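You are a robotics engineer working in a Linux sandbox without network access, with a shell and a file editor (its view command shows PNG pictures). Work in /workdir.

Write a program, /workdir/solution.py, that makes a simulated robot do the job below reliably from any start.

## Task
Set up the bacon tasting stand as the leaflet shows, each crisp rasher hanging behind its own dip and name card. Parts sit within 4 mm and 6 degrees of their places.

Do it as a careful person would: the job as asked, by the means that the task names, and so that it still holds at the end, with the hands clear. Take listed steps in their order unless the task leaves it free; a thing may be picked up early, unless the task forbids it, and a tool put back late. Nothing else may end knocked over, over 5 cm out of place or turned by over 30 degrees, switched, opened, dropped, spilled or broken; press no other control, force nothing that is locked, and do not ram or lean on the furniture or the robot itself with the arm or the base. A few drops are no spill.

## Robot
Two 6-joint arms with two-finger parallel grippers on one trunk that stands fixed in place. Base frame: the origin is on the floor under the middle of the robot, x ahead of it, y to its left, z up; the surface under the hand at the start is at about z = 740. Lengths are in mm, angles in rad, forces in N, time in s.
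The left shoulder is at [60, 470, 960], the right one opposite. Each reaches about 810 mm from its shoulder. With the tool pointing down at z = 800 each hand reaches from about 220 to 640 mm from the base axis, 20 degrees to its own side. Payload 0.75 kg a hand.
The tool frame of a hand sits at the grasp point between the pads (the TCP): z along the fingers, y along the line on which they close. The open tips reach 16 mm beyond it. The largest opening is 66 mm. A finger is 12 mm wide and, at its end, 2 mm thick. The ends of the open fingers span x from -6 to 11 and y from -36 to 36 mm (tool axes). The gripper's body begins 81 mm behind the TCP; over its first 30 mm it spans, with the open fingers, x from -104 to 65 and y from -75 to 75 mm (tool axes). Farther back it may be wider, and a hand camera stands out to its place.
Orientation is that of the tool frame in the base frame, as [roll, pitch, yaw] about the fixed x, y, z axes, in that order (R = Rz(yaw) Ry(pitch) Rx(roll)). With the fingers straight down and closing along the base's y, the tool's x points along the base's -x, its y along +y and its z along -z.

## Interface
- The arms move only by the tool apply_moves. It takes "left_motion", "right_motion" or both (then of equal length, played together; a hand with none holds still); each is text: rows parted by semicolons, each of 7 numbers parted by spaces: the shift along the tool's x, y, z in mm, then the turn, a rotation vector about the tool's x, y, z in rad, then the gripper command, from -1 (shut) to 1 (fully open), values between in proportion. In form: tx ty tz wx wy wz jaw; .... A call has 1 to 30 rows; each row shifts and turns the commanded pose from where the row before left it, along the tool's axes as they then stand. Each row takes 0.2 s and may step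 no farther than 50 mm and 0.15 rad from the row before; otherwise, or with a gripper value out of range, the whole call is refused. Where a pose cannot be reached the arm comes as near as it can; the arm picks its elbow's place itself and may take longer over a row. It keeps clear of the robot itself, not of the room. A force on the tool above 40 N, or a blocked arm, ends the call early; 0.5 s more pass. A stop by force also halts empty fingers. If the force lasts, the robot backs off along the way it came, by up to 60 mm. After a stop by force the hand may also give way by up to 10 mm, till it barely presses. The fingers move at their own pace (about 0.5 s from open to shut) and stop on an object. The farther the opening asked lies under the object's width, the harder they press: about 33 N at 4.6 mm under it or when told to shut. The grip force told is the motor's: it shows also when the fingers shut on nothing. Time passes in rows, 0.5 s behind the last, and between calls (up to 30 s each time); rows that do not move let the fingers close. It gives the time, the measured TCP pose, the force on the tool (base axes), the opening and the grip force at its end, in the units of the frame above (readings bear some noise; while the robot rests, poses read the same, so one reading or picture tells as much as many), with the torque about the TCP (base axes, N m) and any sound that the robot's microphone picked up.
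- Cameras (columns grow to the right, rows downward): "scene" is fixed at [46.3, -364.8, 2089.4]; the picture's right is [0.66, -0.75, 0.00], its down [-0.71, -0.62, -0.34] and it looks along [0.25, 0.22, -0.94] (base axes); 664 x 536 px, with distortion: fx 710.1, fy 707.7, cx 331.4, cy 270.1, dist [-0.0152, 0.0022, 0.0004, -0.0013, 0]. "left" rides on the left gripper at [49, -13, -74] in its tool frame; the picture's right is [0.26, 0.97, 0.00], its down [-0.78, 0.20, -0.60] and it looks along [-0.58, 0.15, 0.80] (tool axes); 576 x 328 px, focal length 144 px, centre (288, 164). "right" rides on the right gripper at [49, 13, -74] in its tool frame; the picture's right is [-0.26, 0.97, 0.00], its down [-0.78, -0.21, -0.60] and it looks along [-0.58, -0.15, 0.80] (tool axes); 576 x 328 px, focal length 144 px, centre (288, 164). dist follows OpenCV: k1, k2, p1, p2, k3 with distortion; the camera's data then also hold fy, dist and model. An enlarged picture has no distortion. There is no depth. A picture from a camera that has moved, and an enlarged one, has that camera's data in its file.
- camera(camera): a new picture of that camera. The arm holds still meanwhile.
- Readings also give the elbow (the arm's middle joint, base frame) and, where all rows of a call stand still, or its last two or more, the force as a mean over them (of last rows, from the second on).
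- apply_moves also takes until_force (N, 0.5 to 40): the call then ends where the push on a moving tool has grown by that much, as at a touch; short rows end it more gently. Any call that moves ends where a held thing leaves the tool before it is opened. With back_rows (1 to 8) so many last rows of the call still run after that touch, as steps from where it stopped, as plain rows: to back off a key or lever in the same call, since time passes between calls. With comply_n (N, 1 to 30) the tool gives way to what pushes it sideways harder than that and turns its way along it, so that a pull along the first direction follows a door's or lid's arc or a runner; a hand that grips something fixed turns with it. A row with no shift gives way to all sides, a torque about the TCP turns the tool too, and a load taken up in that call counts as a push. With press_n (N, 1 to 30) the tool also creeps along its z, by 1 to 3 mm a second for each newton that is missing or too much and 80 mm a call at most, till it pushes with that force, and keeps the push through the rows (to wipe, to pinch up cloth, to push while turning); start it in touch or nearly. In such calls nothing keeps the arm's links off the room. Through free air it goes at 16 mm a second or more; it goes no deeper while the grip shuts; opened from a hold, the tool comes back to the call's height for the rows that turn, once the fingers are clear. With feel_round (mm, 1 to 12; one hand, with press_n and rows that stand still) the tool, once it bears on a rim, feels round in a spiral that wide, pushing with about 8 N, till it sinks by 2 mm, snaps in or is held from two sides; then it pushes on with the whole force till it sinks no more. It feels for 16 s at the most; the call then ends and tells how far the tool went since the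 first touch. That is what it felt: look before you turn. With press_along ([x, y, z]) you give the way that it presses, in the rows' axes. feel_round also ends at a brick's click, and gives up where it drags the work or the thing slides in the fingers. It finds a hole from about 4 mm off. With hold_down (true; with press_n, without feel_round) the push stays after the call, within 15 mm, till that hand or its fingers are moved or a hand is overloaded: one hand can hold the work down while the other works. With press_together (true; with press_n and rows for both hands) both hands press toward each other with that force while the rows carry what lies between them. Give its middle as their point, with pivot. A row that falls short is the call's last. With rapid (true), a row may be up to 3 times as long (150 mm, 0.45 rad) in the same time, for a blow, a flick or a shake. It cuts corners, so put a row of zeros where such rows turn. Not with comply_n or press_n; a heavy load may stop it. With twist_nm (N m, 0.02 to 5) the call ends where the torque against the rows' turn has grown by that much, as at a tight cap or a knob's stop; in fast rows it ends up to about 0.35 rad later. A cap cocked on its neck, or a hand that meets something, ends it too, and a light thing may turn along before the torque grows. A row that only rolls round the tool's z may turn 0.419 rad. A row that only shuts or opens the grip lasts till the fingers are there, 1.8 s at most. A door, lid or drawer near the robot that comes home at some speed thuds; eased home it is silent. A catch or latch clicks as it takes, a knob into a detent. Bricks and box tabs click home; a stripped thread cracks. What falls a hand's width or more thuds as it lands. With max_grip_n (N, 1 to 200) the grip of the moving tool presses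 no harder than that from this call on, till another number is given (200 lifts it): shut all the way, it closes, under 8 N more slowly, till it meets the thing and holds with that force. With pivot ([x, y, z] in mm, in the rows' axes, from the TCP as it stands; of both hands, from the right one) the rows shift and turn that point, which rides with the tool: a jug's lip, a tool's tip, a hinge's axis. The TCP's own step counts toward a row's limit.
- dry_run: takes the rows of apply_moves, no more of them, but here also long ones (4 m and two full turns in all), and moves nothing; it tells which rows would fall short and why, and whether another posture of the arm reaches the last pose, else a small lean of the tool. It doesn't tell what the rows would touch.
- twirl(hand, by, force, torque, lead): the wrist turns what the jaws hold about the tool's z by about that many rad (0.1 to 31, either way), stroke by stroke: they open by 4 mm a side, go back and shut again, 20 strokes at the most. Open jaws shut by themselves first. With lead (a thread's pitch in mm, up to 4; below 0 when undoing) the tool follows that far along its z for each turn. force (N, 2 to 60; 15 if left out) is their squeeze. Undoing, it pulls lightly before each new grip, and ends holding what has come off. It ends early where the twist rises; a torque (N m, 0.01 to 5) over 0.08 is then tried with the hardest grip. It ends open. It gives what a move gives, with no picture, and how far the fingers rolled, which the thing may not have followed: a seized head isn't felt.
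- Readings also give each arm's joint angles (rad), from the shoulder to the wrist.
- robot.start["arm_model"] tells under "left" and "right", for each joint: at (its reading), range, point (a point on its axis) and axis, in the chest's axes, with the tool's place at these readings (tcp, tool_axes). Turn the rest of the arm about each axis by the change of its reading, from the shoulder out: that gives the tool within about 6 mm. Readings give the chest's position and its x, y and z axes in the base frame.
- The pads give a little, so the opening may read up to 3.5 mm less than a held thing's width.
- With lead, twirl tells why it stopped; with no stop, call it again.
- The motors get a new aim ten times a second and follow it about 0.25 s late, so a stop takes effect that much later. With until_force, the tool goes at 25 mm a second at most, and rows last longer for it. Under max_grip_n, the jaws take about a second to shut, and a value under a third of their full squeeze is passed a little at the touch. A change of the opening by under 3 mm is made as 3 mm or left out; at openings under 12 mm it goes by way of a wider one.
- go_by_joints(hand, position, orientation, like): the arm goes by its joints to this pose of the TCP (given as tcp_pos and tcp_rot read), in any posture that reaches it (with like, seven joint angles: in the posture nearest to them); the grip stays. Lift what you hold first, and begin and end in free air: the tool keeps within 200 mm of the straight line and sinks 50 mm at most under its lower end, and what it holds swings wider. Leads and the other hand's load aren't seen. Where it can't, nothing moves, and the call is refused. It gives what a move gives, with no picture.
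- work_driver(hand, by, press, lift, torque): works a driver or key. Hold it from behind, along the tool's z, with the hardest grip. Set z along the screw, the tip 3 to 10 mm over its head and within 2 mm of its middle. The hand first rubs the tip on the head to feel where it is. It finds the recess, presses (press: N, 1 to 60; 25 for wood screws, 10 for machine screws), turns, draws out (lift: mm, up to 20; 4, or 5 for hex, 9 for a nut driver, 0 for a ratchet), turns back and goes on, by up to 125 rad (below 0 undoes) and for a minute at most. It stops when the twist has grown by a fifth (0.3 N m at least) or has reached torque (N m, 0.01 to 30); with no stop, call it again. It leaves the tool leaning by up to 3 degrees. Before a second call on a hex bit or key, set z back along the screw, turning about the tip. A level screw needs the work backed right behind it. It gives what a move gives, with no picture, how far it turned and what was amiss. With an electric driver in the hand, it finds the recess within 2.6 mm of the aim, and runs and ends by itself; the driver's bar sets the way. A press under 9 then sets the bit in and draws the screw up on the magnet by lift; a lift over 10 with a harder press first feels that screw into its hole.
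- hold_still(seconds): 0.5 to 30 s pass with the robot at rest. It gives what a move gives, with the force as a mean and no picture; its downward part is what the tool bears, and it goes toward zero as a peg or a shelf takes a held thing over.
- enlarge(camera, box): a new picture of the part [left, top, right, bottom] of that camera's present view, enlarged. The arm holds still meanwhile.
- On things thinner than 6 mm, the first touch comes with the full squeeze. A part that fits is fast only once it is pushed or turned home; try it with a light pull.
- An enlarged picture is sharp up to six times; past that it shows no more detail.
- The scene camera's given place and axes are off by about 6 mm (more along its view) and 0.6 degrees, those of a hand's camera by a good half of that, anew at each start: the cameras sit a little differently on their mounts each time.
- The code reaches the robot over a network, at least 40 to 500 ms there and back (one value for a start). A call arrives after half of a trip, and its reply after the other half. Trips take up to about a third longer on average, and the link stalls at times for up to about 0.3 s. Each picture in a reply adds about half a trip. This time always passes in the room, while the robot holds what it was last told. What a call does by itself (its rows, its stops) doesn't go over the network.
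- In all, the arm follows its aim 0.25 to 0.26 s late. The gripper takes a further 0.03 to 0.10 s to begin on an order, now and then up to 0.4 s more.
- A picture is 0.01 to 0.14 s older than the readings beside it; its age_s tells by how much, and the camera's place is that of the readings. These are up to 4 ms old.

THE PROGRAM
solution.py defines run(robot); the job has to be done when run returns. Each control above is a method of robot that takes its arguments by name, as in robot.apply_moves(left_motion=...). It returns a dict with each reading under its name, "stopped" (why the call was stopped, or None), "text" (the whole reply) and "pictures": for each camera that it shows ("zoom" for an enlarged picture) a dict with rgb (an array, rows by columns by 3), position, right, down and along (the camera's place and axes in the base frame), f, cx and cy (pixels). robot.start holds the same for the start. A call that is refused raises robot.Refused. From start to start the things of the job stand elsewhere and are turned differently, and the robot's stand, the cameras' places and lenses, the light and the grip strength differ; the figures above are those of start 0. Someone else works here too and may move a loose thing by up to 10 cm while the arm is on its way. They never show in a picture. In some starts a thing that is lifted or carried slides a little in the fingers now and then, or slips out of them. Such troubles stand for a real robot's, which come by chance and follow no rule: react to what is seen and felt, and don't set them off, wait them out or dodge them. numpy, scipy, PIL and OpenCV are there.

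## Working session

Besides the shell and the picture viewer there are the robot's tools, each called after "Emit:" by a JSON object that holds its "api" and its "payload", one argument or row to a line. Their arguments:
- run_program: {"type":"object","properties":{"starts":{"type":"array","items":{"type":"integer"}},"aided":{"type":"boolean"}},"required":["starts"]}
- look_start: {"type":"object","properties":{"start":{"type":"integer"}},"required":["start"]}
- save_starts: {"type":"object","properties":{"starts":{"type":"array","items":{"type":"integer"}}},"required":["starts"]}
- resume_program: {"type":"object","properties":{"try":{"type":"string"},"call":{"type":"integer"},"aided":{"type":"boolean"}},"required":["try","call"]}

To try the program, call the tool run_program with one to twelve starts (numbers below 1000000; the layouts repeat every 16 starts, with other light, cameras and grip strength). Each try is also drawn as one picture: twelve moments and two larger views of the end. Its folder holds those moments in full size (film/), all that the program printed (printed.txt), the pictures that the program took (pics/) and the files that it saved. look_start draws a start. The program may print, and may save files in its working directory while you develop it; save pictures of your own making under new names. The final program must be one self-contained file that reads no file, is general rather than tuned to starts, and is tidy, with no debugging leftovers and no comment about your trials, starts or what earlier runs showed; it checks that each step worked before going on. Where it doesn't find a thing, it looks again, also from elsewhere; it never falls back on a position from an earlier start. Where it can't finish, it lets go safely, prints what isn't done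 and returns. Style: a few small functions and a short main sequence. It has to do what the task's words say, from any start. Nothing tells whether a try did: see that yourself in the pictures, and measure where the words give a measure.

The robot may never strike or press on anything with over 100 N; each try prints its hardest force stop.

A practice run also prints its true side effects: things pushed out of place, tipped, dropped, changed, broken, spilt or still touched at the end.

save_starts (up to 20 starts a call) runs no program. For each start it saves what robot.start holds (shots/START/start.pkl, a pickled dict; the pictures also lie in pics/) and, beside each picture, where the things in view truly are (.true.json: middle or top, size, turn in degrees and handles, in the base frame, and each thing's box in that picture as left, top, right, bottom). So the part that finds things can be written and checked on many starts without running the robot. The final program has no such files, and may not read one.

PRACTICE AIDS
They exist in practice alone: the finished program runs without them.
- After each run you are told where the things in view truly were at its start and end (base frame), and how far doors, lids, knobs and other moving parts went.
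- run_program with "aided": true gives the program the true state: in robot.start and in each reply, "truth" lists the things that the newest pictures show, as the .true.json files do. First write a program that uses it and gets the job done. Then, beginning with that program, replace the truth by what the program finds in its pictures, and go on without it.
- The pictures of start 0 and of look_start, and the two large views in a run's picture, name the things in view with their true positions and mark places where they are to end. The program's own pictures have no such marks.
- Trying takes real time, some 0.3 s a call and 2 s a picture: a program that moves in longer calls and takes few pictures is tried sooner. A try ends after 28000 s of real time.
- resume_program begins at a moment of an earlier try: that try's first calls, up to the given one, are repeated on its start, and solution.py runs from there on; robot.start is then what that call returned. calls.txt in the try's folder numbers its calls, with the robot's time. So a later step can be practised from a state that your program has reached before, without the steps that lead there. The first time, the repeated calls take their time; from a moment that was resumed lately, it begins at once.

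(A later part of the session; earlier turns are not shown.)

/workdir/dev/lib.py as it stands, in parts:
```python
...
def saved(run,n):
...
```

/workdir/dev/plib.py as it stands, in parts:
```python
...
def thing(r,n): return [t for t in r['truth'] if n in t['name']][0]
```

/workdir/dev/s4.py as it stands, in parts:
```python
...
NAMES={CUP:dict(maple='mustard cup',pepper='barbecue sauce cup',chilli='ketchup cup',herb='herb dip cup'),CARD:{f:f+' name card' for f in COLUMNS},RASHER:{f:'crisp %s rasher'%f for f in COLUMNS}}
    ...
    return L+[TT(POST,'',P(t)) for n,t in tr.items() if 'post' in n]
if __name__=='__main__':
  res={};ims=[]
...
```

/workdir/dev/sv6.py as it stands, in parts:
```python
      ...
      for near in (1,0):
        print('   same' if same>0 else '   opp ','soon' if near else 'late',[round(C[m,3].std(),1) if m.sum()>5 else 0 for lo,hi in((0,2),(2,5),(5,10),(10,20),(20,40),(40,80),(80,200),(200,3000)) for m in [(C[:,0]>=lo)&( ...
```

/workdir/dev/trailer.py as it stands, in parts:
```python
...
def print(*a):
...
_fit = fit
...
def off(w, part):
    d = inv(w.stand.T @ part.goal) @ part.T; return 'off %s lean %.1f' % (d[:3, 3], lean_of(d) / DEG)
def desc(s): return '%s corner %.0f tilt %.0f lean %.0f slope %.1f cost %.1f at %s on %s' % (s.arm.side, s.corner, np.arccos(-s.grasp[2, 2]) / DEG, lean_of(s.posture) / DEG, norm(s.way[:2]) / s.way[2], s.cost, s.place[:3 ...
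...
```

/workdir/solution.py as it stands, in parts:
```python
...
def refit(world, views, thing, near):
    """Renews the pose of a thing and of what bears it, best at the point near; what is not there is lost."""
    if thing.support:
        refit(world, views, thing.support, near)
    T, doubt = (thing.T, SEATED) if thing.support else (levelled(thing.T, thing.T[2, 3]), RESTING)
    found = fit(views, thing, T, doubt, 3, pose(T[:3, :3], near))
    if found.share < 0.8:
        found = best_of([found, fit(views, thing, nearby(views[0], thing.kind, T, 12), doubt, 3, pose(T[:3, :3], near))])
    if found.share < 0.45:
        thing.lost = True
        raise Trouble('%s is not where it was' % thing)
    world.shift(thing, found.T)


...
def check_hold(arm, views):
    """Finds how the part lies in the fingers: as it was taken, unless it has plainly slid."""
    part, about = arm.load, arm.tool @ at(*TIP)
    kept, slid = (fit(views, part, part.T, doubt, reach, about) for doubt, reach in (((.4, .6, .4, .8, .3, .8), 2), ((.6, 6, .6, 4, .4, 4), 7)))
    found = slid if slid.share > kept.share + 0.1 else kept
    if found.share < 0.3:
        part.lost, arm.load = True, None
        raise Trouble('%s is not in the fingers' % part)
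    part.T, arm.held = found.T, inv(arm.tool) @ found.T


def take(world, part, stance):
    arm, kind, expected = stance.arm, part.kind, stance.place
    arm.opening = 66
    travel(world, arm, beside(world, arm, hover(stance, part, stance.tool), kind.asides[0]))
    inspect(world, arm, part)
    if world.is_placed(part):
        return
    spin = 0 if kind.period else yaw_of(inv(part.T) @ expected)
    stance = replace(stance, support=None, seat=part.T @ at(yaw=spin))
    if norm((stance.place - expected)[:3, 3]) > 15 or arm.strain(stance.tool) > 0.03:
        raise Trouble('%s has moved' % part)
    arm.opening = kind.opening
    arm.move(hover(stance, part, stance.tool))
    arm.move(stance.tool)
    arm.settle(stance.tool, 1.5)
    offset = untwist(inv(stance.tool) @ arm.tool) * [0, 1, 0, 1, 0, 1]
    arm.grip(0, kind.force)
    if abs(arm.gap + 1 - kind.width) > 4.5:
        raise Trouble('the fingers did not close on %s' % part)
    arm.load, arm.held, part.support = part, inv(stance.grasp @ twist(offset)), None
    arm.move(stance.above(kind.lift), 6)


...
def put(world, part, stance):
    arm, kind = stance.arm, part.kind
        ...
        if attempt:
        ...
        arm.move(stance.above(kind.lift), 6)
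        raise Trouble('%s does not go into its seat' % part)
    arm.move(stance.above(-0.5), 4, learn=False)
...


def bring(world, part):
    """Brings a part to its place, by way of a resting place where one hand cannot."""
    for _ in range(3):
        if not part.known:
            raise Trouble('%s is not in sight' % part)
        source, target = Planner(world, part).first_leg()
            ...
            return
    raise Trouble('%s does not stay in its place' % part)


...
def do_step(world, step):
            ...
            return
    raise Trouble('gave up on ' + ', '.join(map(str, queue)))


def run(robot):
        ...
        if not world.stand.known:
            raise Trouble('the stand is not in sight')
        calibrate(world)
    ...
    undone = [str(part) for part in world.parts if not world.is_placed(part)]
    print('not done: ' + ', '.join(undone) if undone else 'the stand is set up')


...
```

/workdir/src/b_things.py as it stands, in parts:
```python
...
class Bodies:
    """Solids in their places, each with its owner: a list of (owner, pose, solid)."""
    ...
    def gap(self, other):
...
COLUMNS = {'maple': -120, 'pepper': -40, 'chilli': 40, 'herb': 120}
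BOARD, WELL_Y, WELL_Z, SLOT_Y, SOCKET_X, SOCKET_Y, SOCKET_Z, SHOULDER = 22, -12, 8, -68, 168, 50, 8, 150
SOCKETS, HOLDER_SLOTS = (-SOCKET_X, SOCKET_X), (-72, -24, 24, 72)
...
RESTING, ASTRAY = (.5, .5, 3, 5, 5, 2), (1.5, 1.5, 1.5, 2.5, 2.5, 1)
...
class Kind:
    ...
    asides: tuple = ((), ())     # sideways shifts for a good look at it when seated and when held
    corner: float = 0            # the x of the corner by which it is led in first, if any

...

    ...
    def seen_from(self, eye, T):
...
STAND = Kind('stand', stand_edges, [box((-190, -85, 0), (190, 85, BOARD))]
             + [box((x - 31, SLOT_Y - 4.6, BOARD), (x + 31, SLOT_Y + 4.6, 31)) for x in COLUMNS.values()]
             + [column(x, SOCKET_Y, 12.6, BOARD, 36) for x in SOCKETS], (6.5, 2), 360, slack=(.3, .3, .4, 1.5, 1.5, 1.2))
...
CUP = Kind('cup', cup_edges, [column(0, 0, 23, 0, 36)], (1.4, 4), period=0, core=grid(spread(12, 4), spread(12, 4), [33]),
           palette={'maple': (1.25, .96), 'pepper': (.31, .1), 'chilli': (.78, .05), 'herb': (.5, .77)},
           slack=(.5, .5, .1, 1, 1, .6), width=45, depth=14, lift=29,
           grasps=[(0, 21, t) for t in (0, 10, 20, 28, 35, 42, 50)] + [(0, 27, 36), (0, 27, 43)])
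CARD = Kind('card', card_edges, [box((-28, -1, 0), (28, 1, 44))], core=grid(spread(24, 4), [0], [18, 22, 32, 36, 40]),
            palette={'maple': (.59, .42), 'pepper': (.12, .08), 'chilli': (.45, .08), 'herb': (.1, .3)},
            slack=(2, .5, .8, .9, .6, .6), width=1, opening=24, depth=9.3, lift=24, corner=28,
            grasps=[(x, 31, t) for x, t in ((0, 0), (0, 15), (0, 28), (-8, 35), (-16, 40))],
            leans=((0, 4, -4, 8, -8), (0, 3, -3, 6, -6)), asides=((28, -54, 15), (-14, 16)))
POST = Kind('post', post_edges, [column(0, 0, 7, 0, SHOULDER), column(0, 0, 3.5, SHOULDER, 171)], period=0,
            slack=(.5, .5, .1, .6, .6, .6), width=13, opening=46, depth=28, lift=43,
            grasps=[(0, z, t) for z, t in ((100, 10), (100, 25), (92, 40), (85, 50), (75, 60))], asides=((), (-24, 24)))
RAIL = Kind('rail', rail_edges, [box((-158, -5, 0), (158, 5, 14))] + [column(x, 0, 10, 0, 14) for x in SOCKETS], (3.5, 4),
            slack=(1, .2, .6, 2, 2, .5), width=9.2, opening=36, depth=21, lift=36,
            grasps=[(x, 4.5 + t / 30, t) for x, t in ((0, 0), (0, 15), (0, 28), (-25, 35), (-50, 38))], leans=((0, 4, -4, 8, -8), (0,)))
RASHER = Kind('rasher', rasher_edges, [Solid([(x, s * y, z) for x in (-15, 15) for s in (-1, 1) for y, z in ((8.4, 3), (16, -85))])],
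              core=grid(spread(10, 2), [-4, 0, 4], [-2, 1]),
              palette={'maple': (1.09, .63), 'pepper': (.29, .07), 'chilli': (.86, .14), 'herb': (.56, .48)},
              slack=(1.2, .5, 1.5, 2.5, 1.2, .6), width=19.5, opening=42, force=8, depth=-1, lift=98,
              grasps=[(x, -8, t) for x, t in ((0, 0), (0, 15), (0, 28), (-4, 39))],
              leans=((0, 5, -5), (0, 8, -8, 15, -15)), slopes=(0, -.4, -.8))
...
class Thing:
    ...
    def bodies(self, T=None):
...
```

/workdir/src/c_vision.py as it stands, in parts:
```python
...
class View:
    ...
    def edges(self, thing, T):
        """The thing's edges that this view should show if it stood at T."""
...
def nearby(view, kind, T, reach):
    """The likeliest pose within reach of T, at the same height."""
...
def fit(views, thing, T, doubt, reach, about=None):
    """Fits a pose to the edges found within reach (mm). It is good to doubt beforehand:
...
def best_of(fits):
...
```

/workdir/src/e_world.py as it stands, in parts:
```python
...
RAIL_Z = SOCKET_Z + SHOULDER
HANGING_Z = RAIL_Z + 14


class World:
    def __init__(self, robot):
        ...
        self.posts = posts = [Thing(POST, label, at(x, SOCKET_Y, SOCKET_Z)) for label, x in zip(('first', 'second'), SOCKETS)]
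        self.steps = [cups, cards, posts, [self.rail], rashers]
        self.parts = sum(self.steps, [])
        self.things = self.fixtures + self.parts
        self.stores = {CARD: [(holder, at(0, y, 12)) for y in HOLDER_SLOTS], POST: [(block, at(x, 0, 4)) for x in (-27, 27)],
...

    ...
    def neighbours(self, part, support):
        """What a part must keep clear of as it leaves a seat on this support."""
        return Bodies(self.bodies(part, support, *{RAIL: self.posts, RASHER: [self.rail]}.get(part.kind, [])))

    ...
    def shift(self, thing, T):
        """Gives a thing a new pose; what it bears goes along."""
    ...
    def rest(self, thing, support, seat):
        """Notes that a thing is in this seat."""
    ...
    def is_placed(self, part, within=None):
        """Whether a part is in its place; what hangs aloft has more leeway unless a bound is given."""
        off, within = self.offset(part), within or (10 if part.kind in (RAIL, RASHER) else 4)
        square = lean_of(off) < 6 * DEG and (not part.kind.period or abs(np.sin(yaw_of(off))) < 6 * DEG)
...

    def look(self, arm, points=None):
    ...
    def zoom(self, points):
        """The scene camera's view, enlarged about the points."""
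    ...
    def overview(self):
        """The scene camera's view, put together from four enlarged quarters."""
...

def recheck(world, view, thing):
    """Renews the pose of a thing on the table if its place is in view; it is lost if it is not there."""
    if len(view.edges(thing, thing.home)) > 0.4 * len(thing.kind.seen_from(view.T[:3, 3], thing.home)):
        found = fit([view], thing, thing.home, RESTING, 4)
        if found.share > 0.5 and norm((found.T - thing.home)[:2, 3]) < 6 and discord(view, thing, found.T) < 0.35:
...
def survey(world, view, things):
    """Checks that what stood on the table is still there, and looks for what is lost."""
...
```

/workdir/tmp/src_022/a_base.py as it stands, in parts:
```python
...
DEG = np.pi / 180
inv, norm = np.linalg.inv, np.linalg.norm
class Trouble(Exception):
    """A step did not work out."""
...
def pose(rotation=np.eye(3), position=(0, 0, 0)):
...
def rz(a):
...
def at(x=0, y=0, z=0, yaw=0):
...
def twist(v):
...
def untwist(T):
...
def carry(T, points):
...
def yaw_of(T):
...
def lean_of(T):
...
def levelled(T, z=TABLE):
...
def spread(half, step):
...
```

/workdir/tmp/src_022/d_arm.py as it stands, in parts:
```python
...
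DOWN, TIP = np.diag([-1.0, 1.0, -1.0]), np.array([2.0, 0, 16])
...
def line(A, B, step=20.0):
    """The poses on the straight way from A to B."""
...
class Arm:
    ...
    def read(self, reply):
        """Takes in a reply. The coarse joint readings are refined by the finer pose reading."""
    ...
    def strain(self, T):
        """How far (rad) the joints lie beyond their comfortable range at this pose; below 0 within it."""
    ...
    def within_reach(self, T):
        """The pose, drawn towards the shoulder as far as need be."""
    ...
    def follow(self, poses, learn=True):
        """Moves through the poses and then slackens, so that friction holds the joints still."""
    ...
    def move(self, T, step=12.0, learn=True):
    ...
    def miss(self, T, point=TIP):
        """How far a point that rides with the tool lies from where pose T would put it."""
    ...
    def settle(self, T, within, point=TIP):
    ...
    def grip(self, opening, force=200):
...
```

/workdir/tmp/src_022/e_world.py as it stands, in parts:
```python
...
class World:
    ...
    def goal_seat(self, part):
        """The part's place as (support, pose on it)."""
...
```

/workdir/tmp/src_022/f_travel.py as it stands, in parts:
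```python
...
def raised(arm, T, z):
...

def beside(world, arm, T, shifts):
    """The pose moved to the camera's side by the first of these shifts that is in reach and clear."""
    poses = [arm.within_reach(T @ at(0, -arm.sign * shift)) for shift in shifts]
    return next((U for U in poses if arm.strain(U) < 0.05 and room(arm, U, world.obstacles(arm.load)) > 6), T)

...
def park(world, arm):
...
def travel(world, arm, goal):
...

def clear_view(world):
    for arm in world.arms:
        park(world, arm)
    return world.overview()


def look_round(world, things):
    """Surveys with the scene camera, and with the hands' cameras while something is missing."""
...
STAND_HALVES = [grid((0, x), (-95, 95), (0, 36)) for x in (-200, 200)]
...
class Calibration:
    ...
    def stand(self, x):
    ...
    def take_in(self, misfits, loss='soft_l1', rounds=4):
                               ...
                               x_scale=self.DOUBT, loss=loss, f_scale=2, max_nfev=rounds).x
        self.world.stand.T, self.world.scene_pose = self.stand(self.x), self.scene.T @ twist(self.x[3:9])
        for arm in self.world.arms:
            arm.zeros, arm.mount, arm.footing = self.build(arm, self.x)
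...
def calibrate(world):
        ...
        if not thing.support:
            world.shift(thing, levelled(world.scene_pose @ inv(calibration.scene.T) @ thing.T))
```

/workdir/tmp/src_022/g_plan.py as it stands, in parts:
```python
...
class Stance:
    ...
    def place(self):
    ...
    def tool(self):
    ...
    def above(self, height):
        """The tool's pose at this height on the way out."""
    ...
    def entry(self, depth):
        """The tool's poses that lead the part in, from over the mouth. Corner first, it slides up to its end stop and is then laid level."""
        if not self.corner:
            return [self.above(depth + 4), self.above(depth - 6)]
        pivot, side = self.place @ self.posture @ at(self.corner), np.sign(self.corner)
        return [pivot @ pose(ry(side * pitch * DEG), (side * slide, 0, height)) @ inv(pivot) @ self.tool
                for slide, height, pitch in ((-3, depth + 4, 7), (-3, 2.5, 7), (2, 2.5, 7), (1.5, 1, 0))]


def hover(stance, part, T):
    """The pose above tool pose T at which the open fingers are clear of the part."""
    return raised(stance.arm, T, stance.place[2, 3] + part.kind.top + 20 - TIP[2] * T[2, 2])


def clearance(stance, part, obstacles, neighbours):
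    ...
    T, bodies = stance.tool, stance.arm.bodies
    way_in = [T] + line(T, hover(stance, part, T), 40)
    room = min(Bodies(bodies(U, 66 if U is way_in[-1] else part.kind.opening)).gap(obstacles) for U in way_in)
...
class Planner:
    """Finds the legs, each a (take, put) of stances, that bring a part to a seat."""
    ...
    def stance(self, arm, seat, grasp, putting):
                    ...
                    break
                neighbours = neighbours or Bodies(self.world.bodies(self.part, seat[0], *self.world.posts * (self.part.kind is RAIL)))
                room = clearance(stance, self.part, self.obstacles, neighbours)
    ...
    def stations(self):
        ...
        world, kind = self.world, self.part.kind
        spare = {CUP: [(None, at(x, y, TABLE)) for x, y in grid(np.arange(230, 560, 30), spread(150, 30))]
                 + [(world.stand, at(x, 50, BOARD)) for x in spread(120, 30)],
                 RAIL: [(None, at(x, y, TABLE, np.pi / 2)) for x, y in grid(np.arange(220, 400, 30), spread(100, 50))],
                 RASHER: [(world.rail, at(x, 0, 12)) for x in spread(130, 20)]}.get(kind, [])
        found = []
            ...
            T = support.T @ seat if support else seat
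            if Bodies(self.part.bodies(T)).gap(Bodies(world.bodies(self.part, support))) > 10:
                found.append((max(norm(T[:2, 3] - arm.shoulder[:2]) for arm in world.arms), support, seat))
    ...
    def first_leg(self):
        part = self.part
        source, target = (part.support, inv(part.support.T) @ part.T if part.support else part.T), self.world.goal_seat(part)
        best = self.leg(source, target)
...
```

View /workdir/tmp/a.png

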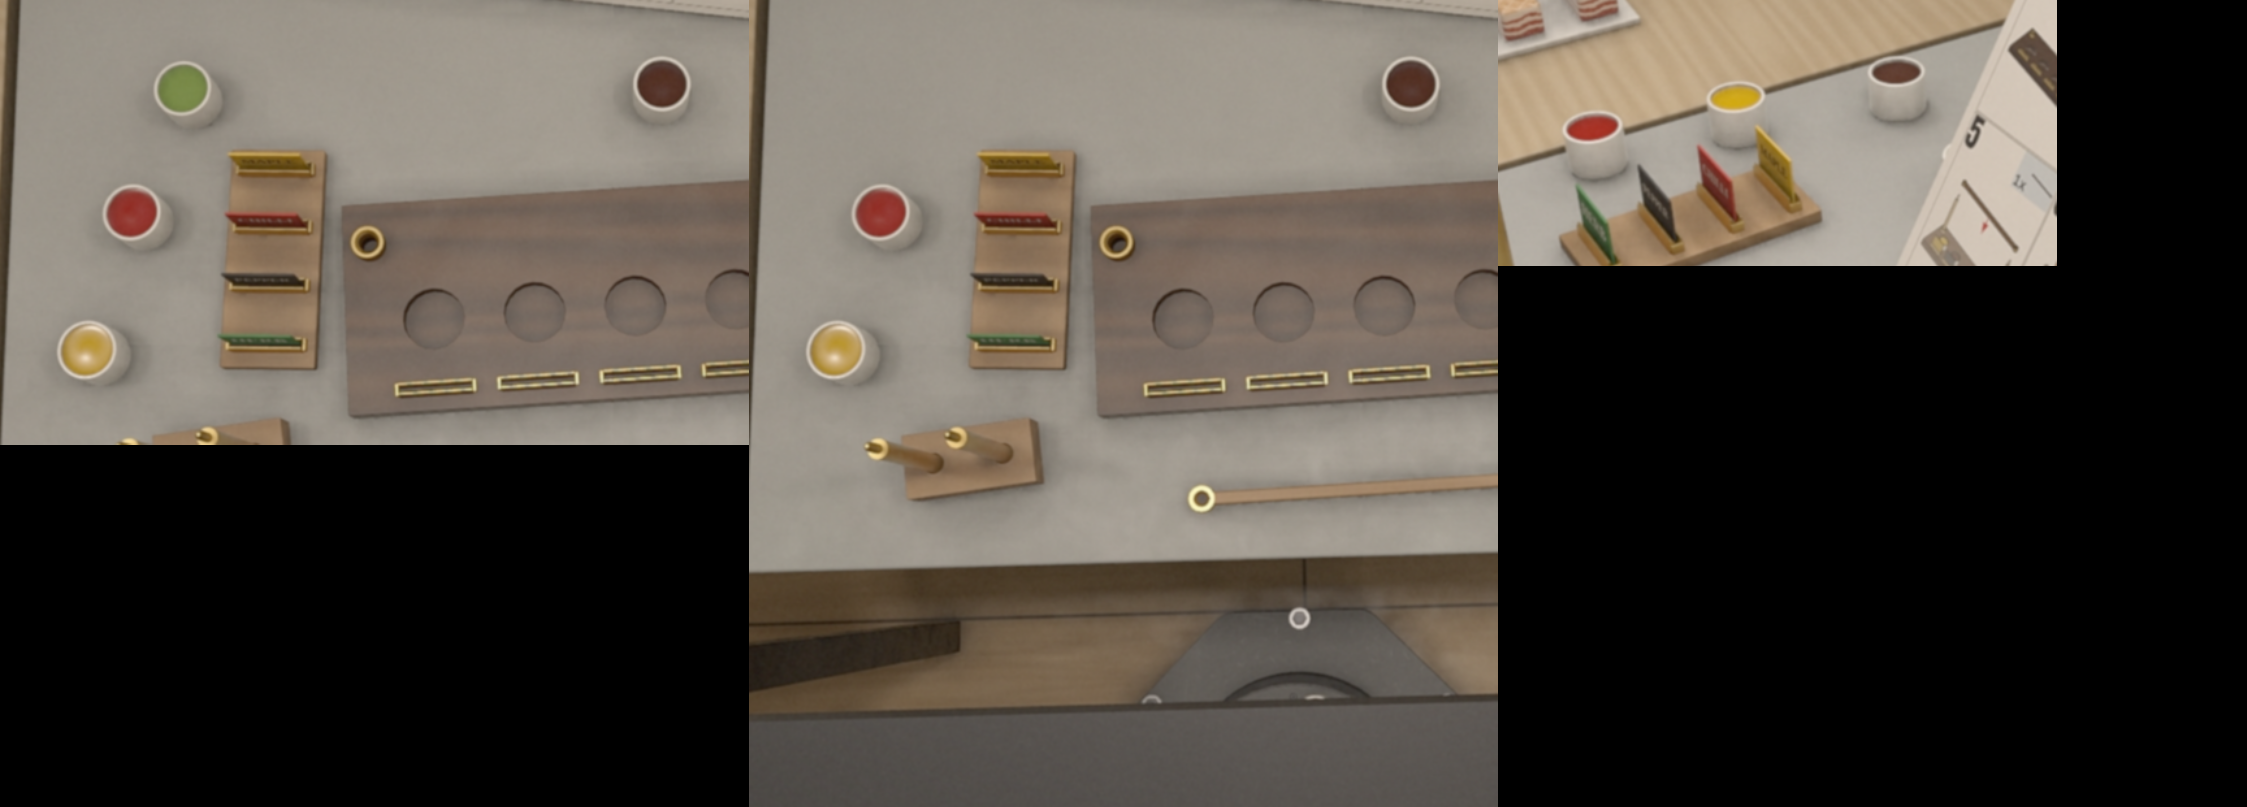

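```bash
cd /workdir && grep -l "left the tool" runs/*/dev.txt | while read f; do echo $f; grep -B3 -m2 "REPLY.*left the tool" $f | cut -c1-150; done; tail -3 runs/022_start0/calls.txt | cut -c1-200
```

```text
runs/019_start0/dev.txt
 746.5 #322      fit the chilli cup 0.91 [-0.7  0.2 -0.1] [-0.   0.1  0. ] [0.800000011920929, 0.09000000357627869]
 746.5 #322   hold gap 45.1 est-true [ 2.7 -1.4  3.5] yaw 0.0 tilt 1 v039_hold_chilli_cup
 746.5 #322 PUT the chilli cup left tilt 36 lean 0 slope 0.0 cost 2.8 at [ 418.7 -125.2  750.7] on the stand
 750.6 #323 REPLY stopped in row 10 (left hand): the held thing left the tool; the commanded pose is now the measured one ['stopped in row 10 (left ha
runs/020_start8/dev.txt
 361.8 #140        move z 812 miss [ 0.9 -0.7 -0.4] [-0.3  0.1  0. ] strain -0.53
 363.9 #141        move z 777 miss [ 0.7 -0.2  1.1] [-0.2  0.   0. ] strain -0.43
 365.7 #142        move z 777 miss [0.8 0.5 0.1] [-0.2 -0.2 -0.1] strain -0.43
 370.5 #144 REPLY stopped in row 9 (left hand): the held thing left the tool; the commanded pose is now the measured one ['stopped in row 9 (left hand
runs/022_start0/dev.txt
 430.2 #176        move z 778 miss [ 0.4  1.  -0.1] [-0.  -0.1  0.4] strain -0.26
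 435.2 #178        move z 807 miss [-1.   0.2 -0.8] [0.  0.2 0.2] strain -0.34
 435.2 #178 PUT the pepper cup left corner 0 tilt 20 lean 0 slope 0.0 cost 1.2 at [409.3 -45.  748.3] on the stand
 438.9 #179 REPLY stopped in row 9 (left hand): the held thing left the tool; the commanded pose is now the measured one ['stopped in row 9 (left hand
runs/022_start10/dev.txt
 313.9 #132        move z 777 miss [-0.8 -1.2  0.6] [-0.4  0.   0.3] strain -0.44
 318.4 #134        move z 806 miss [-2.1 -2.2 -3.3] [-0.4  0.3  0.1] strain -0.49
 318.4 #134 PUT the herb cup right corner 0 tilt 0 lean 0 slope 0.0 cost 0.0 at [ 481.8 -190.7  748.3] on the stand
 320.6 #135 REPLY stopped in row 5 (right hand): the held thing left the tool; the commanded pose is now the measured one ['heard: thud', 'stopped in 
516 1271.6 s enlarge
517 1271.9 s enlarge
518 1272.2 s enlarge
```

```bash
cd /workdir && python - <<'EOF'
def sub(f, a, b, n=1):
    s=open(f).read(); assert s.count(a)>=1, (f,a); open(f,'w').write(s.replace(a,b) if n==0 else s.replace(a,b,n))
f='src/b_things.py'
sub(f,"force=8, depth=-1, lift=98,","force=8, lift=98, lookout=50,")
sub(f,"    corner: float = 0 ","    lookout: float = 0           # how much higher the hand rises for that look\n    corner: float = 0 ")
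f='src/g_plan.py'
sub(f,'''            return [self.above(depth + 4), self.above(depth - 6)]''','''            return [self.above(depth + 4), self.above(max(depth - 9, 0))]''')
sub(f,"((-3, depth + 4, 7), (-3, 2.5, 7), (2, 2.5, 7), (1.5, 1, 0))","((-4.5, depth + 4, 9), (-4.5, 1.5, 9), (3.5, 1.5, 9), (2.5, 1, 0))")
sub(f,'''def hover(stance, part, T):
    """The pose above tool pose T at which the open fingers are clear of the part."""
    return raised(stance.arm, T, stance.place[2, 3] + part.kind.top + 20 - TIP[2] * T[2, 2])
''','''def hover(stance, part, extra=0):
    """The pose above the grasp at which the open fingers are clear of the part."""
    return raised(stance.arm, stance.tool, stance.place[2, 3] + part.kind.top + 20 + extra - TIP[2] * stance.tool[2, 2])
''')
sub(f,"line(T, hover(stance, part, T), 40)","line(T, hover(stance, part), 40)")
sub(f,"Bodies(self.world.bodies(self.part, seat[0], *self.world.posts * (self.part.kind is RAIL)))","self.world.neighbours(self.part, seat[0])")
sub(f,"np.arange(230, 560, 30)","np.arange(260, 560, 30)")
sub(f,"[(world.rail, at(x, 0, 12)) for x in spread(130, 20)]","[(world.stand, at(x, SOCKET_Y, HANGING_Z)) for x in spread(130, 20)]")
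sub(f,"gap(Bodies(world.bodies(self.part, support))) > 10","gap(world.neighbours(self.part, support)) > 10")
sub(f,"source, target = (part.support, inv(part.support.T) @ part.T if part.support else part.T), self.world.goal_seat(part)","source, target = (part.support, part.seat), (self.world.stand, part.goal)")
f='src/e_world.py'
sub(f,"        self.steps = [cups, cards, posts, [self.rail], rashers]\n","        self.steps = [cups, cards, posts, [self.rail], rashers]\n        self.joined = {RAIL: posts + rashers, RASHER: [self.rail]}\n")
sub(f,"*{RAIL: self.posts, RASHER: [self.rail]}.get(part.kind, [])","*self.joined.get(part.kind, [])")
sub(f,"(10 if part.kind in (RAIL, RASHER) else 4)","(10 if part.kind in ALOFT else 4)")
sub(f,"HANGING_Z = RAIL_Z + 14\n","HANGING_Z, ALOFT = RAIL_Z + 14, (RAIL, RASHER)\n")
sub(f,'''def recheck(world, view, thing):
    """Renews the pose of a thing on the table if its place is in view; it is lost if it is not there."""
    if len(view.edges(thing, thing.home)) > 0.4 * len(thing.kind.seen_from(view.T[:3, 3], thing.home)):
''','''def in_view(view, thing):
    return len(view.edges(thing, thing.home)) > 0.4 * len(thing.kind.seen_from(view.T[:3, 3], thing.home))


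def recheck(world, view, thing):
    """Renews the pose of a thing on the table if its place is in view; it is lost if it is not there."""
    if in_view(view, thing):
''')
f='src/f_travel.py'
sub(f,'''def beside(world, arm, T, shifts):
    """The pose moved to the camera's side by the first of these shifts that is in reach and clear."""
    poses = [arm.within_reach(T @ at(0, -arm.sign * shift)) for shift in shifts]
''','''def beside(world, arm, T, shifts, towards=None):
    """The pose moved sideways by the first of these shifts that is in reach and clear, or by the one towards a thing."""
    poses = [arm.within_reach(T @ at(0, -arm.sign * shift)) for shift in shifts]
    poses.sort(key=lambda U: norm((U - towards.T)[:2, 3]) if towards else 0)
''')
sub(f,'''        self.world.stand.T, self.world.scene_pose = self.stand(self.x), self.scene.T @ twist(self.x[3:9])
''','''        self.world.rest(self.world.stand, None, self.stand(self.x))
        self.world.scene_pose = self.scene.T @ twist(self.x[3:9])
''')
sub(f,"world.shift(thing, levelled(world.scene_pose @ inv(calibration.scene.T) @ thing.T))","thing.seat = levelled(world.scene_pose @ inv(calibration.scene.T) @ thing.T)\n            world.shift(thing, thing.seat)")
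sub(f,'''def clear_view(world):
    for arm in world.arms:
        park(world, arm)
    return world.overview()
''','''def stand_back(world):
    for arm in world.arms:
        park(world, arm)


def clear_view(world):
    stand_back(world)
    return world.overview()
''')
EOF
cat > src/h_work.py <<'EOF'


# ---------------------------------------------------------------- looking closely

def close_views(world, arm, part, *poses):
    """The hand camera's whole view, and an enlarged one of the part's lower end at these poses."""
    corners = part.kind.corners[part.kind.corners[:, 2] < 50]
    points = np.vstack([carry(T, corners) + shift for T in poses for shift in np.vstack([np.eye(3), -np.eye(3)]) * 12])
    return [world.look(arm), world.look(arm, points)]


def refit(world, views, thing, near):
    """Renews a thing's pose, best at the point near; it counts as in its seat unless it plainly is not. Tells whether it was seen."""
    home = thing.home
    about = pose(home[:3, :3], near)
    found = fit(views, thing, home, thing.slack, 3, home if thing.support else about)
    if found.share < 0.8:
        if thing.support:
            other = best_of(fit(views, thing, at(z=z) @ home, (3, 3, 2, 3, 3, 2), 5, about) for z in (0, 4))
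        else:
            other = fit(views, thing, nearby(views[0], thing.kind, home, 12), RESTING, 3, about)
        if other.share > found.share + (0.03 if thing.slack is RESTING else 0.2):
            found, thing.seat = other, thing.seat if thing.support else levelled(other.T)
    seen = found.share > (0.3 if thing.support else 0.42)
    world.shift(thing, found.T if seen else home)
    return seen


def confirm(world, views, thing, near):
    """Refits a thing and what bears it; what is not there is lost."""
    if thing.support:
        confirm(world, views, thing.support, near)
    if not refit(world, views, thing, near):
        thing.lost = True
        raise Trouble('%s is not where it was' % thing)


def inspect(world, arm, part):
    confirm(world, close_views(world, arm, part, part.T), part, part.T[:3, 3])


def check_hold(arm, views):
    """Finds how the part lies in the fingers: as it was taken, unless it has plainly slid."""
    part, about = arm.load, arm.tool @ at(*TIP)
    extent, tips = norm(carry(inv(about) @ part.T, part.kind.corners), axis=1).max(), (inv(part.T) @ about)[2, 3]

    def slid(drop, play):
        return fit(views, part, part.T @ at(z=-drop), (.6, play / extent / DEG, .5, play, .5, play), 2 + play, about)
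    found = slid(0, 1.1)
    if found.share < 0.8:
        other = best_of(slid(drop, 4.5) for drop in np.arange(0, max(part.kind.top - tips, 1), 7))
        found = other if other.share > found.share + 0.2 else found
    part.T, arm.held = found.T, inv(arm.tool) @ found.T


def review(world, parts, within):
    """Looks the parts over with the scene camera; gives those that seem not to be in their places."""
    stand_back(world)
    views = [world.zoom(carry(world.stand.home, half * [1, 1, 5])) for half in STAND_HALVES]
    world.shift(world.stand, fit(views, world.stand, world.stand.home, (.02, .02, .5, 2, 2, .2), 4).T)
    unseen = [part for part in parts if part.known and any(in_view(view, part) for view in views)
              and not refit(world, views, part, part.home[:3, 3])]
    return [part for part in parts if part in unseen or not world.is_placed(part, within if part.kind in ALOFT else None)]


# ---------------------------------------------------------------- taking and putting

def lookout(world, stance, part):
    stance.arm.opening = 66
    return beside(world, stance.arm, hover(stance, part, part.kind.lookout), part.kind.asides[0])


def grasp(part, stance):
    """Closes the fingers on a part where it was last seen; gives the stance for that pose."""
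    arm, kind, expected = stance.arm, part.kind, stance.place
    stance = replace(stance, support=None, seat=part.T)
    if norm((stance.place - expected)[:3, 3]) > 15 or arm.strain(stance.tool) > 0.05:
        raise Trouble('%s has moved' % part)
    arm.opening = kind.opening
    arm.move(hover(stance, part))
    arm.move(stance.tool)
    arm.settle(stance.tool, 1.5)
    offset = untwist(inv(stance.tool) @ arm.tool) * [0, 1, 0, 1, 0, 1]
    arm.grip(0, kind.force)
    if not 0.4 * kind.width < arm.gap < kind.width + 4:
        raise Trouble('the fingers did not close on %s' % part)
    arm.load, arm.held, part.support = part, inv(stance.grasp @ twist(offset)), None
    return stance


def release(world, stance):
    arm, part = stance.arm, stance.arm.load
    arm.load = None
    world.rest(part, stance.support, stance.seat)
    arm.grip(part.kind.opening)
    arm.move(hover(stance, part))


def take(world, part, stance):
    arm = stance.arm
    travel(world, arm, lookout(world, stance, part))
    inspect(world, arm, part)
    if not world.is_placed(part):
        arm.origin = stance
        arm.move(grasp(part, stance).above(part.kind.lift), 6)


def insert(world, stance, nudge):
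    """Aims the held part at its seat, a nudge beside it, and leads it in; tells whether it went in."""
    arm, part = stance.arm, stance.arm.load
    views = close_views(world, arm, part, part.T, stance.place)
    check_hold(arm, views)
    if stance.support:
        confirm(world, views, stance.support, stance.place[:3, 3])
    stance.grasp, aside = inv(arm.held), at(*nudge * arm.tool[:2, 0] / norm(arm.tool[:2, 0]))
    mouth, *inside = [aside @ T for T in stance.entry(part.kind.depth)]
    arm.follow(line(arm.tool, at(0, 0, 4) @ mouth, 8) + [mouth])
    arm.settle(mouth, 0.9, arm.held[:3, 3])
    arm.follow([T for A, B in zip([arm.tool] + inside, inside) for T in line(A, B, 2.5)], learn=False)
    if arm.miss(inside[-1], arm.held[:3, 3])[2] > 5.7:
        return False
    if part.kind.depth:
        arm.move(aside @ stance.above(-2.5), 4, learn=False)
    return arm.miss(stance.tool, arm.held[:3, 3])[2] < 5.7


def put(world, part, stance):
    arm, kind = stance.arm, part.kind
    stance.grasp = inv(arm.held)
    for nudge in (0, 0, 2.5, -2.5, 5, -5):
        travel(world, arm, beside(world, arm, stance.above(kind.lift), kind.asides[1], stance.support if kind is POST else None))
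        if insert(world, stance, nudge):
            release(world, stance)
            arm.move(lookout(world, stance, part))
            return inspect(world, arm, part)
        arm.move(stance.above(kind.lift), 6)
    raise Trouble('%s does not go into its seat' % part)


def bring(world, part):
    """Brings a part to its place, by way of a resting place where one hand cannot."""
    for _ in range(3):
        if not part.known:
            raise Trouble('%s is not in sight' % part)
        source, target = Planner(world, part).first_leg()
        take(world, part, source)
        if source.arm.load:
            put(world, part, target)
        if world.is_placed(part):
            return
    raise Trouble('%s does not stay in its place' % part)


def adjust(world, part):
    """Shifts a part that hangs a little off its place, without taking it off."""
    stance = Planner(world, part).first_leg()[0]
    arm = stance.arm
    travel(world, arm, lookout(world, stance, part))
    confirm(world, close_views(world, arm, part, part.T), world.stand, part.T[:3, 3])
    arm.origin = stance
    grasp(part, stance)
    stance.grasp = inv(arm.held)
    arm.move(stance.above(1.5), 4)
    arm.settle(stance.above(1.5), 0.7, arm.held[:3, 3])
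    release(world, stance)


def let_go(world):
    """Frees the hands; what one holds goes back where it came from, or is set down there as well as may be."""
    for arm in world.arms:
        part = arm.load
        if part:
            try:
                if not all(thing.known for thing in world.fixtures):
                    look_round(world, world.fixtures)
                put(world, part, arm.origin)
            except Trouble as trouble:
                print(trouble)
        if arm.load:
            travel(world, arm, arm.origin.above(part.kind.lift))
            arm.move(arm.origin.above(part.kind.depth / 2), 4, learn=False)
            release(world, arm.origin)
            part.lost = True
        if arm.opening == 0:
            arm.grip(min(arm.gap + 20, 66))


# ---------------------------------------------------------------- the job

def place_all(world, parts):
    """Sees to each part in turn; one that gives trouble waits till the others are done."""
    queue = list(parts)
    for _ in range(len(parts) + 6):
        part = queue.pop(0)
        try:
            askew = part.kind in ALOFT and world.is_placed(part) and not world.is_placed(part, 2)
            (adjust if askew else bring)(world, part)
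        except Trouble as trouble:
            print(trouble)
            queue.append(part)
            let_go(world)
            look_round(world, world.things)
        if not queue:
            return
    raise Trouble('gave up on ' + ', '.join(map(str, queue)))


def do_step(world, step):
    """Places a step's parts, the farthest first, and then sets right whatever of the work so far seems amiss."""
    place_all(world, sorted(step, key=lambda part: -norm(world.offset(part)[:2, 3])))
    for within in (2.4, 2.8, 3.2):
        amiss = review(world, world.parts[:world.parts.index(step[-1]) + 1], within)
        if not amiss:
            return
        place_all(world, amiss)
    stand_back(world)


def run(robot):
    world = World(robot)
    try:
        survey(world, clear_view(world), world.things)
        if not world.stand.known:
            raise Trouble('the stand is not in sight')
        calibrate(world)
        look_round(world, world.things)
        for step in world.steps:
            do_step(world, step)
    except Trouble as trouble:
        print(trouble)
    undone = [str(part) for part in world.parts if not world.is_placed(part, 4)]
    print('not done: ' + ', '.join(undone) if undone else 'the stand is set up')
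EOF
cat > dev/k2.py <<'EOF'
# offline: the new refit and check_hold on saved views
from lib import *
import sys,lib
from s4 import NAMES
class W(World):
    def __init__(s,things):
        s.things=things;s.stand=things[0];s.parts=things[5:]
SEATS={CUP:[(0,at(x,WELL_Y,WELL_Z)) for x in COLUMNS.values()]+[(0,at(x,50,BOARD)) for x in spread(120,30)],CARD:[(0,at(x,SLOT_Y,BOARD)) for x in COLUMNS.values()]+[(2,at(0,y,12)) for y in HOLDER_SLOTS],
 POST:[(0,at(x,50,8)) for x in SOCKETS]+[(3,at(x,0,4)) for x in (-27,27)],RAIL:[(0,at(0,50,RAIL_Z))],RASHER:[(0,at(x,50,HANGING_Z)) for x in spread(120,20)]+[(4,at(x,0,116)) for x in (-93,-31,31,93)]}
def load_world(run,n):
    views,things,truth=saved(run,n)
    for t in things:
        if t.support:
            i,seat=min(SEATS[t.kind],key=lambda s:norm((things[s[0]].T@s[1]-t.T)[:3,3]));t.support,t.seat=things[i],seat
        else:t.seat=levelled(t.T)
    return W(things),views,truth
def true_of(p,truth):
    c=[t for t in truth if t['name']==NAMES.get(p.kind,{}).get(p.label) or p.kind in (POST,RAIL,STAND) and p.kind.name in t['name']]
    return min(c,key=lambda t:norm(mid(p)-t['centre'])) if c else None
def mid(p):return carry(p.T,(p.kind.corners[1:].min(0)+p.kind.corners[1:].max(0))/2)
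def named(w,f):
    nm=f.split('/')[-1][5:-4].split('_',1)[1].replace('_',' ');return [t for t in w.things if str(t)=='the '+nm][0]
LOG=[];_fit=fit
def fit2(*a,**k):
    r=_fit(*a,**k);LOG.append((a[1],r.share));return r
lib.fit=fit2
if __name__=='__main__':
  rows={}
  for f in sorted(glob.glob(f'/workdir/runs/{sys.argv[1]}_*/v*_inspect_*.pkl')):
    if len(sys.argv)>2 and sys.argv[2] not in f:continue
    run,n=f.split('/')[-2],int(f.split('/')[-1][1:4]);w,views,truth=load_world(run,n);p=named(w,f);LOG.clear()
    if not p.support:continue
    near=p.home[:3,3];refit(w,views,p.support,near);ss=[round(s,2) for t,s in LOG];LOG.clear();seen=refit(w,views,p,near)
    t=true_of(p,truth);st=true_of(w.stand,truth);d=inv(p.home)@p.T
    if p.support is w.stand and t and st:
        # true offset from the seat, by the stand's true centre and the calibrated yaw
        R=rz(np.deg2rad(st['yaw'])+np.pi*round((yaw_of(w.stand.T)-np.deg2rad(st['yaw']))/np.pi));m=inv(p.T)[:3]@np.r_[mid(p),1]
        tr=R.T@(np.array(t['centre'])-st['centre'])+[0,0,18]-carry(p.seat,m);es=carry(d,m)-m
    else:tr=es=None
    print(run[9:],n,str(p)[4:],str(p.support)[4:9],ss,[round(s,2) for t,s in LOG],'' if seen else 'LOST','off',d[:3,3].round(1),'lean %.1f'%(lean_of(d)/DEG),'' if tr is None else 'true %s err %s/%d'%(tr.round(0),(es-tr).round(1),t['tilt']))
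EOF
cd dev && python k2.py 022 post | sed 's/np.float64//g; s/[()]//g; s/  */ /g'
```

```text
13 6 second post post [0.97] [0.63, 0.62, 0.43] off [ 0. 0. -0.3] lean 0.1 
13 8 second post stand [0.94] [0.71, 0.73, 0.73] off [-0. 0.2 -0.5] lean 0.2 true [-0. -0. -1.] err [0.7 0.2 0. ]/0
13 9 second post stand [0.86] [0.82] off [-0.1 0.5 -0.7] lean 0.3 true [-0. -0. -0.] err [-0.2 0.6 -0.2]/0
13 11 second post stand [0.89] [0.78, 0.81, 0.79] off [ 0.1 0.5 -0.9] lean 0.4 true [-0. 0. -1.] err [ 0.7 0.7 -0.4]/0
13 12 second post stand [0.92] [0.66, 0.64, 0.64] off [-0.2 0. -0.5] lean 0.1 true [-0. 0. -0.] err [-0.1 -0.2 -0. ]/0
13 13 first post post [0.95] [0.65, 0.66, 0.58] off [-0.3 0.1 -0.1] lean 0.3 
13 15 first post stand [0.94] [0.68, 0.71, 0.71] off [ 0.1 0.1 -0.5] lean 0.2 true [ 1. -0. -0.] err [-0.3 0.2 0. ]/0
13 16 first post stand [0.94] [0.74, 0.74, 0.75] off [ 0.2 0.2 -0.6] lean 0.2 true [ 1. -0. -0.] err [-0.3 0.3 -0.1]/0
13 18 first post stand [0.94] [0.74, 0.76, 0.75] off [ 0.1 0.2 -0.6] lean 0.1 true [-0. -0. -0.] err [ 0.6 0.2 -0.1]/0
13 19 first post stand [0.94] [0.72, 0.73, 0.74] off [ 0. 0.2 -0.6] lean 0.1 true [-0. -0. -0.] err [ 0.6 0.2 -0.1]/0
13 21 first post stand [0.92] [0.72, 0.73, 0.72] off [-0. 0.1 -0.6] lean 0.2 true [-0. -0. 0.] err [ 0.2 -0.1 -1.1]/0
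2 3 second post post [0.91] [0.61, 0.65, 0.58] off [-0. -0.2 -0.5] lean 0.4 
2 5 second post stand [0.84] [0.68, 0.68, 0.69] off [-0.2 0.3 -0.5] lean 0.4 true [1. 2. 0.] err [-0.7 -1.9 -1. ]/0
2 6 second post stand [0.75, 0.05] [0.8, 0.83, 0.81] off [-0.2 0.5 -0.9] lean 0.3 true [1. 2. 0.] err [-1.4 -1.1 -1.4]/0
2 8 second post stand [0.5, 0.16] [0.82] off [ 0.4 0.3 -0.7] lean 0.2 true [ 1. -1. -0.] err [-0.4 1. -0.2]/0
2 10 first post post [0.93] [0.82] off [-0.2 -0.2 -0.7] lean 0.3 
2 12 first post stand [0.85] [0.7, 0.69, 0.7] off [-0.2 0.3 -0.2] lean 0.3 true [ 1. 2. -0.] err [-0.7 -1.8 0.3]/0
2 13 second post stand [0.95] [0.61, 0.62, 0.63] off [ 0.2 0.1 -0.5] lean 0.1 true [ 1. -1. -0.] err [-0.9 0.7 0. ]/0
2 15 second post stand [0.94] [0.64, 0.67, 0.65] off [ 0. 0.1 -0.5] lean 0.1 true [ 1. -1. 0.] err [-1. 0.5 -1. ]/0
4 3 second post post [0.94] [0.63, 0.66, 0.68] off [-0.1 -0.3 -0.2] lean 0.1 
4 5 second post stand [0.95] [0.72, 0.77, 0.62] off [ 0. 0.3 -0.5] lean 0.2 true [ 0. -1. -0.] err [0.3 1.2 0. ]/0
4 6 second post stand [0.96] [0.65, 0.74, 0.75] off [-0.3 -0. -0.9] lean 0.1 true [ 0. -1. -0.] err [-0.4 0.9 -0.4]/0
4 22 first post post [0.97] [0.71, 0.71, 0.72] off [ 0.2 -0. -0.6] lean 0.1 
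4 24 first post stand [0.96] [0.6, 0.7, 0.73] off [-0.4 -0.1 -0.9] lean 0.1 true [-1. -1. -1.] err [ 0.4 0.9 -0.4]/0
4 25 first post stand [0.95] [0.73, 0.78, 0.74] off [-0. 0.3 -0.5] lean 0.1 true [-1. -1. -0.] err [ 1.1 1.2 -0. ]/0
4 27 first post stand [0.95] [0.71, 0.77, 0.77] off [ 0.1 0.3 -0.4] lean 0.2 true [ 0. -1. -0.] err [0.4 1.3 0.1]/0
4 28 first post stand [0.95] [0.71, 0.75, 0.62] off [ 0.2 0.2 -0.5] lean 0.2 true [ 0. -1. -0.] err [ 0.5 1.3 -0. ]/0
4 30 first post stand [0.95] [0.74, 0.76, 0.77] off [-0. 0.3 -0.5] lean 0.1 true [-1. -1. -0.] err [1.1 1.2 0. ]/0
5 3 second post post [0.96] [0.73, 0.71, 0.71] off [-0.1 -0.1 -0.2] lean 0.2 
5 5 second post stand [0.95] [0.67, 0.65, 0.66] off [ 0.1 0. -0.3] lean 0.3 true [ 0. -0. -0.] err [ 0.3 -0.1 0.2]/0
5 6 second post stand [0.91] [0.77, 0.83, 0.83] off [-0.2 0.5 -1.1] lean 0.4 true [ 0. -0. -0.] err [-0.9 0.7 -0.6]/0
5 8 second post stand [0.77, 0.77] [0.77, 0.81, 0.67] off [-0.3 0.1 -1.1] lean 0.3 true [-0. 0. -1.] err [-0.7 -0.2 -0.6]/0
5 9 second post stand [0.94] [0.61, 0.61, 0.61] off [-0.2 0.1 -0.5] lean 0.1 true [-0. 0. -1.] err [-0.3 -0.3 -0. ]/0
5 11 second post stand [0.94] [0.61, 0.62, 0.62] off [-0.1 0. -0.7] lean 0.1 true [-0. 0. -1.] err [-0.2 -0.3 -0.2]/0
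5 13 first post post [0.96] [0.78, 0.79, 0.78] off [-0.2 -0. -0.4] lean 0.1 
5 15 first post stand [0.95] [0.68, 0.68, 0.67] off [ 0.1 0. -0.2] lean 0.2 true [ 0. -0. -0.] err [ 0.2 -0. 0.3]/0
5 16 first post stand [0.92] [0.63, 0.64, 0.64] off [ 0.1 0. -0.2] lean 0.2 true [ 0. -0. -0.] err [ 0.2 -0.1 0.3]/0
5 19 first post stand [0.94] [0.66, 0.64, 0.63] off [ 0.1 0. -0.2] lean 0.2 true [ 0. -0. -0.] err [ 0.3 -0.1 0.3]/0
5 20 second post stand [0.94] [0.61, 0.61, 0.61] off [-0.1 0.1 -0.6] lean 0.2 true [-0. 0. -0.] err [-0.3 -0.3 -0.1]/0
5 22 second post stand [0.95] [0.61, 0.62, 0.61] off [-0. 0.1 -0.5] lean 0.2 true [-0. 0. -0.] err [-0.2 -0.3 -0. ]/0
6 3 second post post [0.92] [0.72, 0.76, 0.51] off [-0. -0. -0.4] lean 0.5 
6 5 second post stand [0.92] [0.65, 0.66, 0.66] off [ 0.1 0. -0.8] lean 0.0 true [-0. 2. -1.] err [ 0.4 -2. -0.3]/0
6 6 second post stand [0.91] [0.65, 0.64, 0.65] off [ 0. 0. -0.6] lean 0.1 true [-0. 2. -0.] err [ 0.3 -2.1 -0.1]/0
6 13 first post post [0.93] [0.6, 0.61, 0.46] off [-0.4 -0.3 -0.1] lean 0.8 
6 15 first post stand [0.97] [0.64, 0.68, 0.66] off [ 0.1 -0.2 -0.7] lean 0.7 true [-0. -2. 0.] err [ 0.6 0.3 -1.3]/1
6 16 first post stand [0.97] [0.63, 0.61, 0.63] off [-0. -0.3 -0.7] lean 0.7 true [-0. -2. 0.] err [ 0.6 0.3 -1.2]/1
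6 18 first post stand [0.97] [0.67, 0.73, 0.71] off [-0.2 -0.1 -0.6] lean 0.1 true [-0. -2. -0.] err [-0. 1.4 -0.1]/0
6 19 first post stand [0.97] [0.68, 0.68, 0.68] off [-0.2 -0.1 -0.6] lean 0.1 true [-0. -2. -0.] err [ 0. 1.4 -0.1]/0
6 25 first post stand [0.94] [0.65, 0.72, 0.66] off [-0.1 0.1 -0.5] lean 0.2 true [-0. -1. -0.] err [ 0. 0.4 -0. ]/0
6 27 second post stand [0.89] [0.63, 0.64, 0.63] off [ 0.2 0.1 -0.6] lean 0.1 true [-0. 2. -0.] err [ 0.5 -2. -0.1]/0
7 3 second post post [0.96] [0.57, 0.62, 0.39] off [-0. 0.2 -0.3] lean 0.3 
7 5 second post stand [0.95] [0.04, 0.27, 0.24] LOST off [ 0. 0. -0.] lean 0.0 true [-39. 96. -86.] err [ 39. -96. 86.5]/90
7 12 first post post [0.93] [0.68, 0.75, 0.77] off [-0.3 -0. -0.6] lean 0.2 
7 14 first post stand [0.96] [0.73, 0.74, 0.74] off [ 0. 0.2 -0.9] lean 0.2 true [ 0. 0. -1.] err [ 0.3 0.2 -0.4]/0
7 15 first post stand [0.96] [0.71, 0.72, 0.7] off [ 0. 0.3 -0.8] lean 0.2 true [ 0. -0. -0.] err [ 0.3 0.2 -0.3]/0
7 17 first post stand [0.95] [0.71, 0.72, 0.71] off [ 0.1 0.2 -0.7] lean 0.2 true [ 1. -0. -0.] err [-0.7 0.2 -0.2]/0
7 18 first post stand [0.95] [0.69, 0.71, 0.7] off [ 0.1 0.3 -0.6] lean 0.2 true [ 1. 0. -0.] err [-0.6 0.3 -0.2]/0
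7 24 first post stand [0.94] [0.71, 0.74, 0.74] off [-0. 0.3 -0.9] lean 0.4 true [1. 0. 0.] err [-0.5 -0. -1.4]/0
7 26 second post stand [0.95] [0.13, 0.14, 0.15] LOST off [0. 0. 0.] lean 0.0 true [-335. -0. 0.] err [335. 0. -0.5]/0
```

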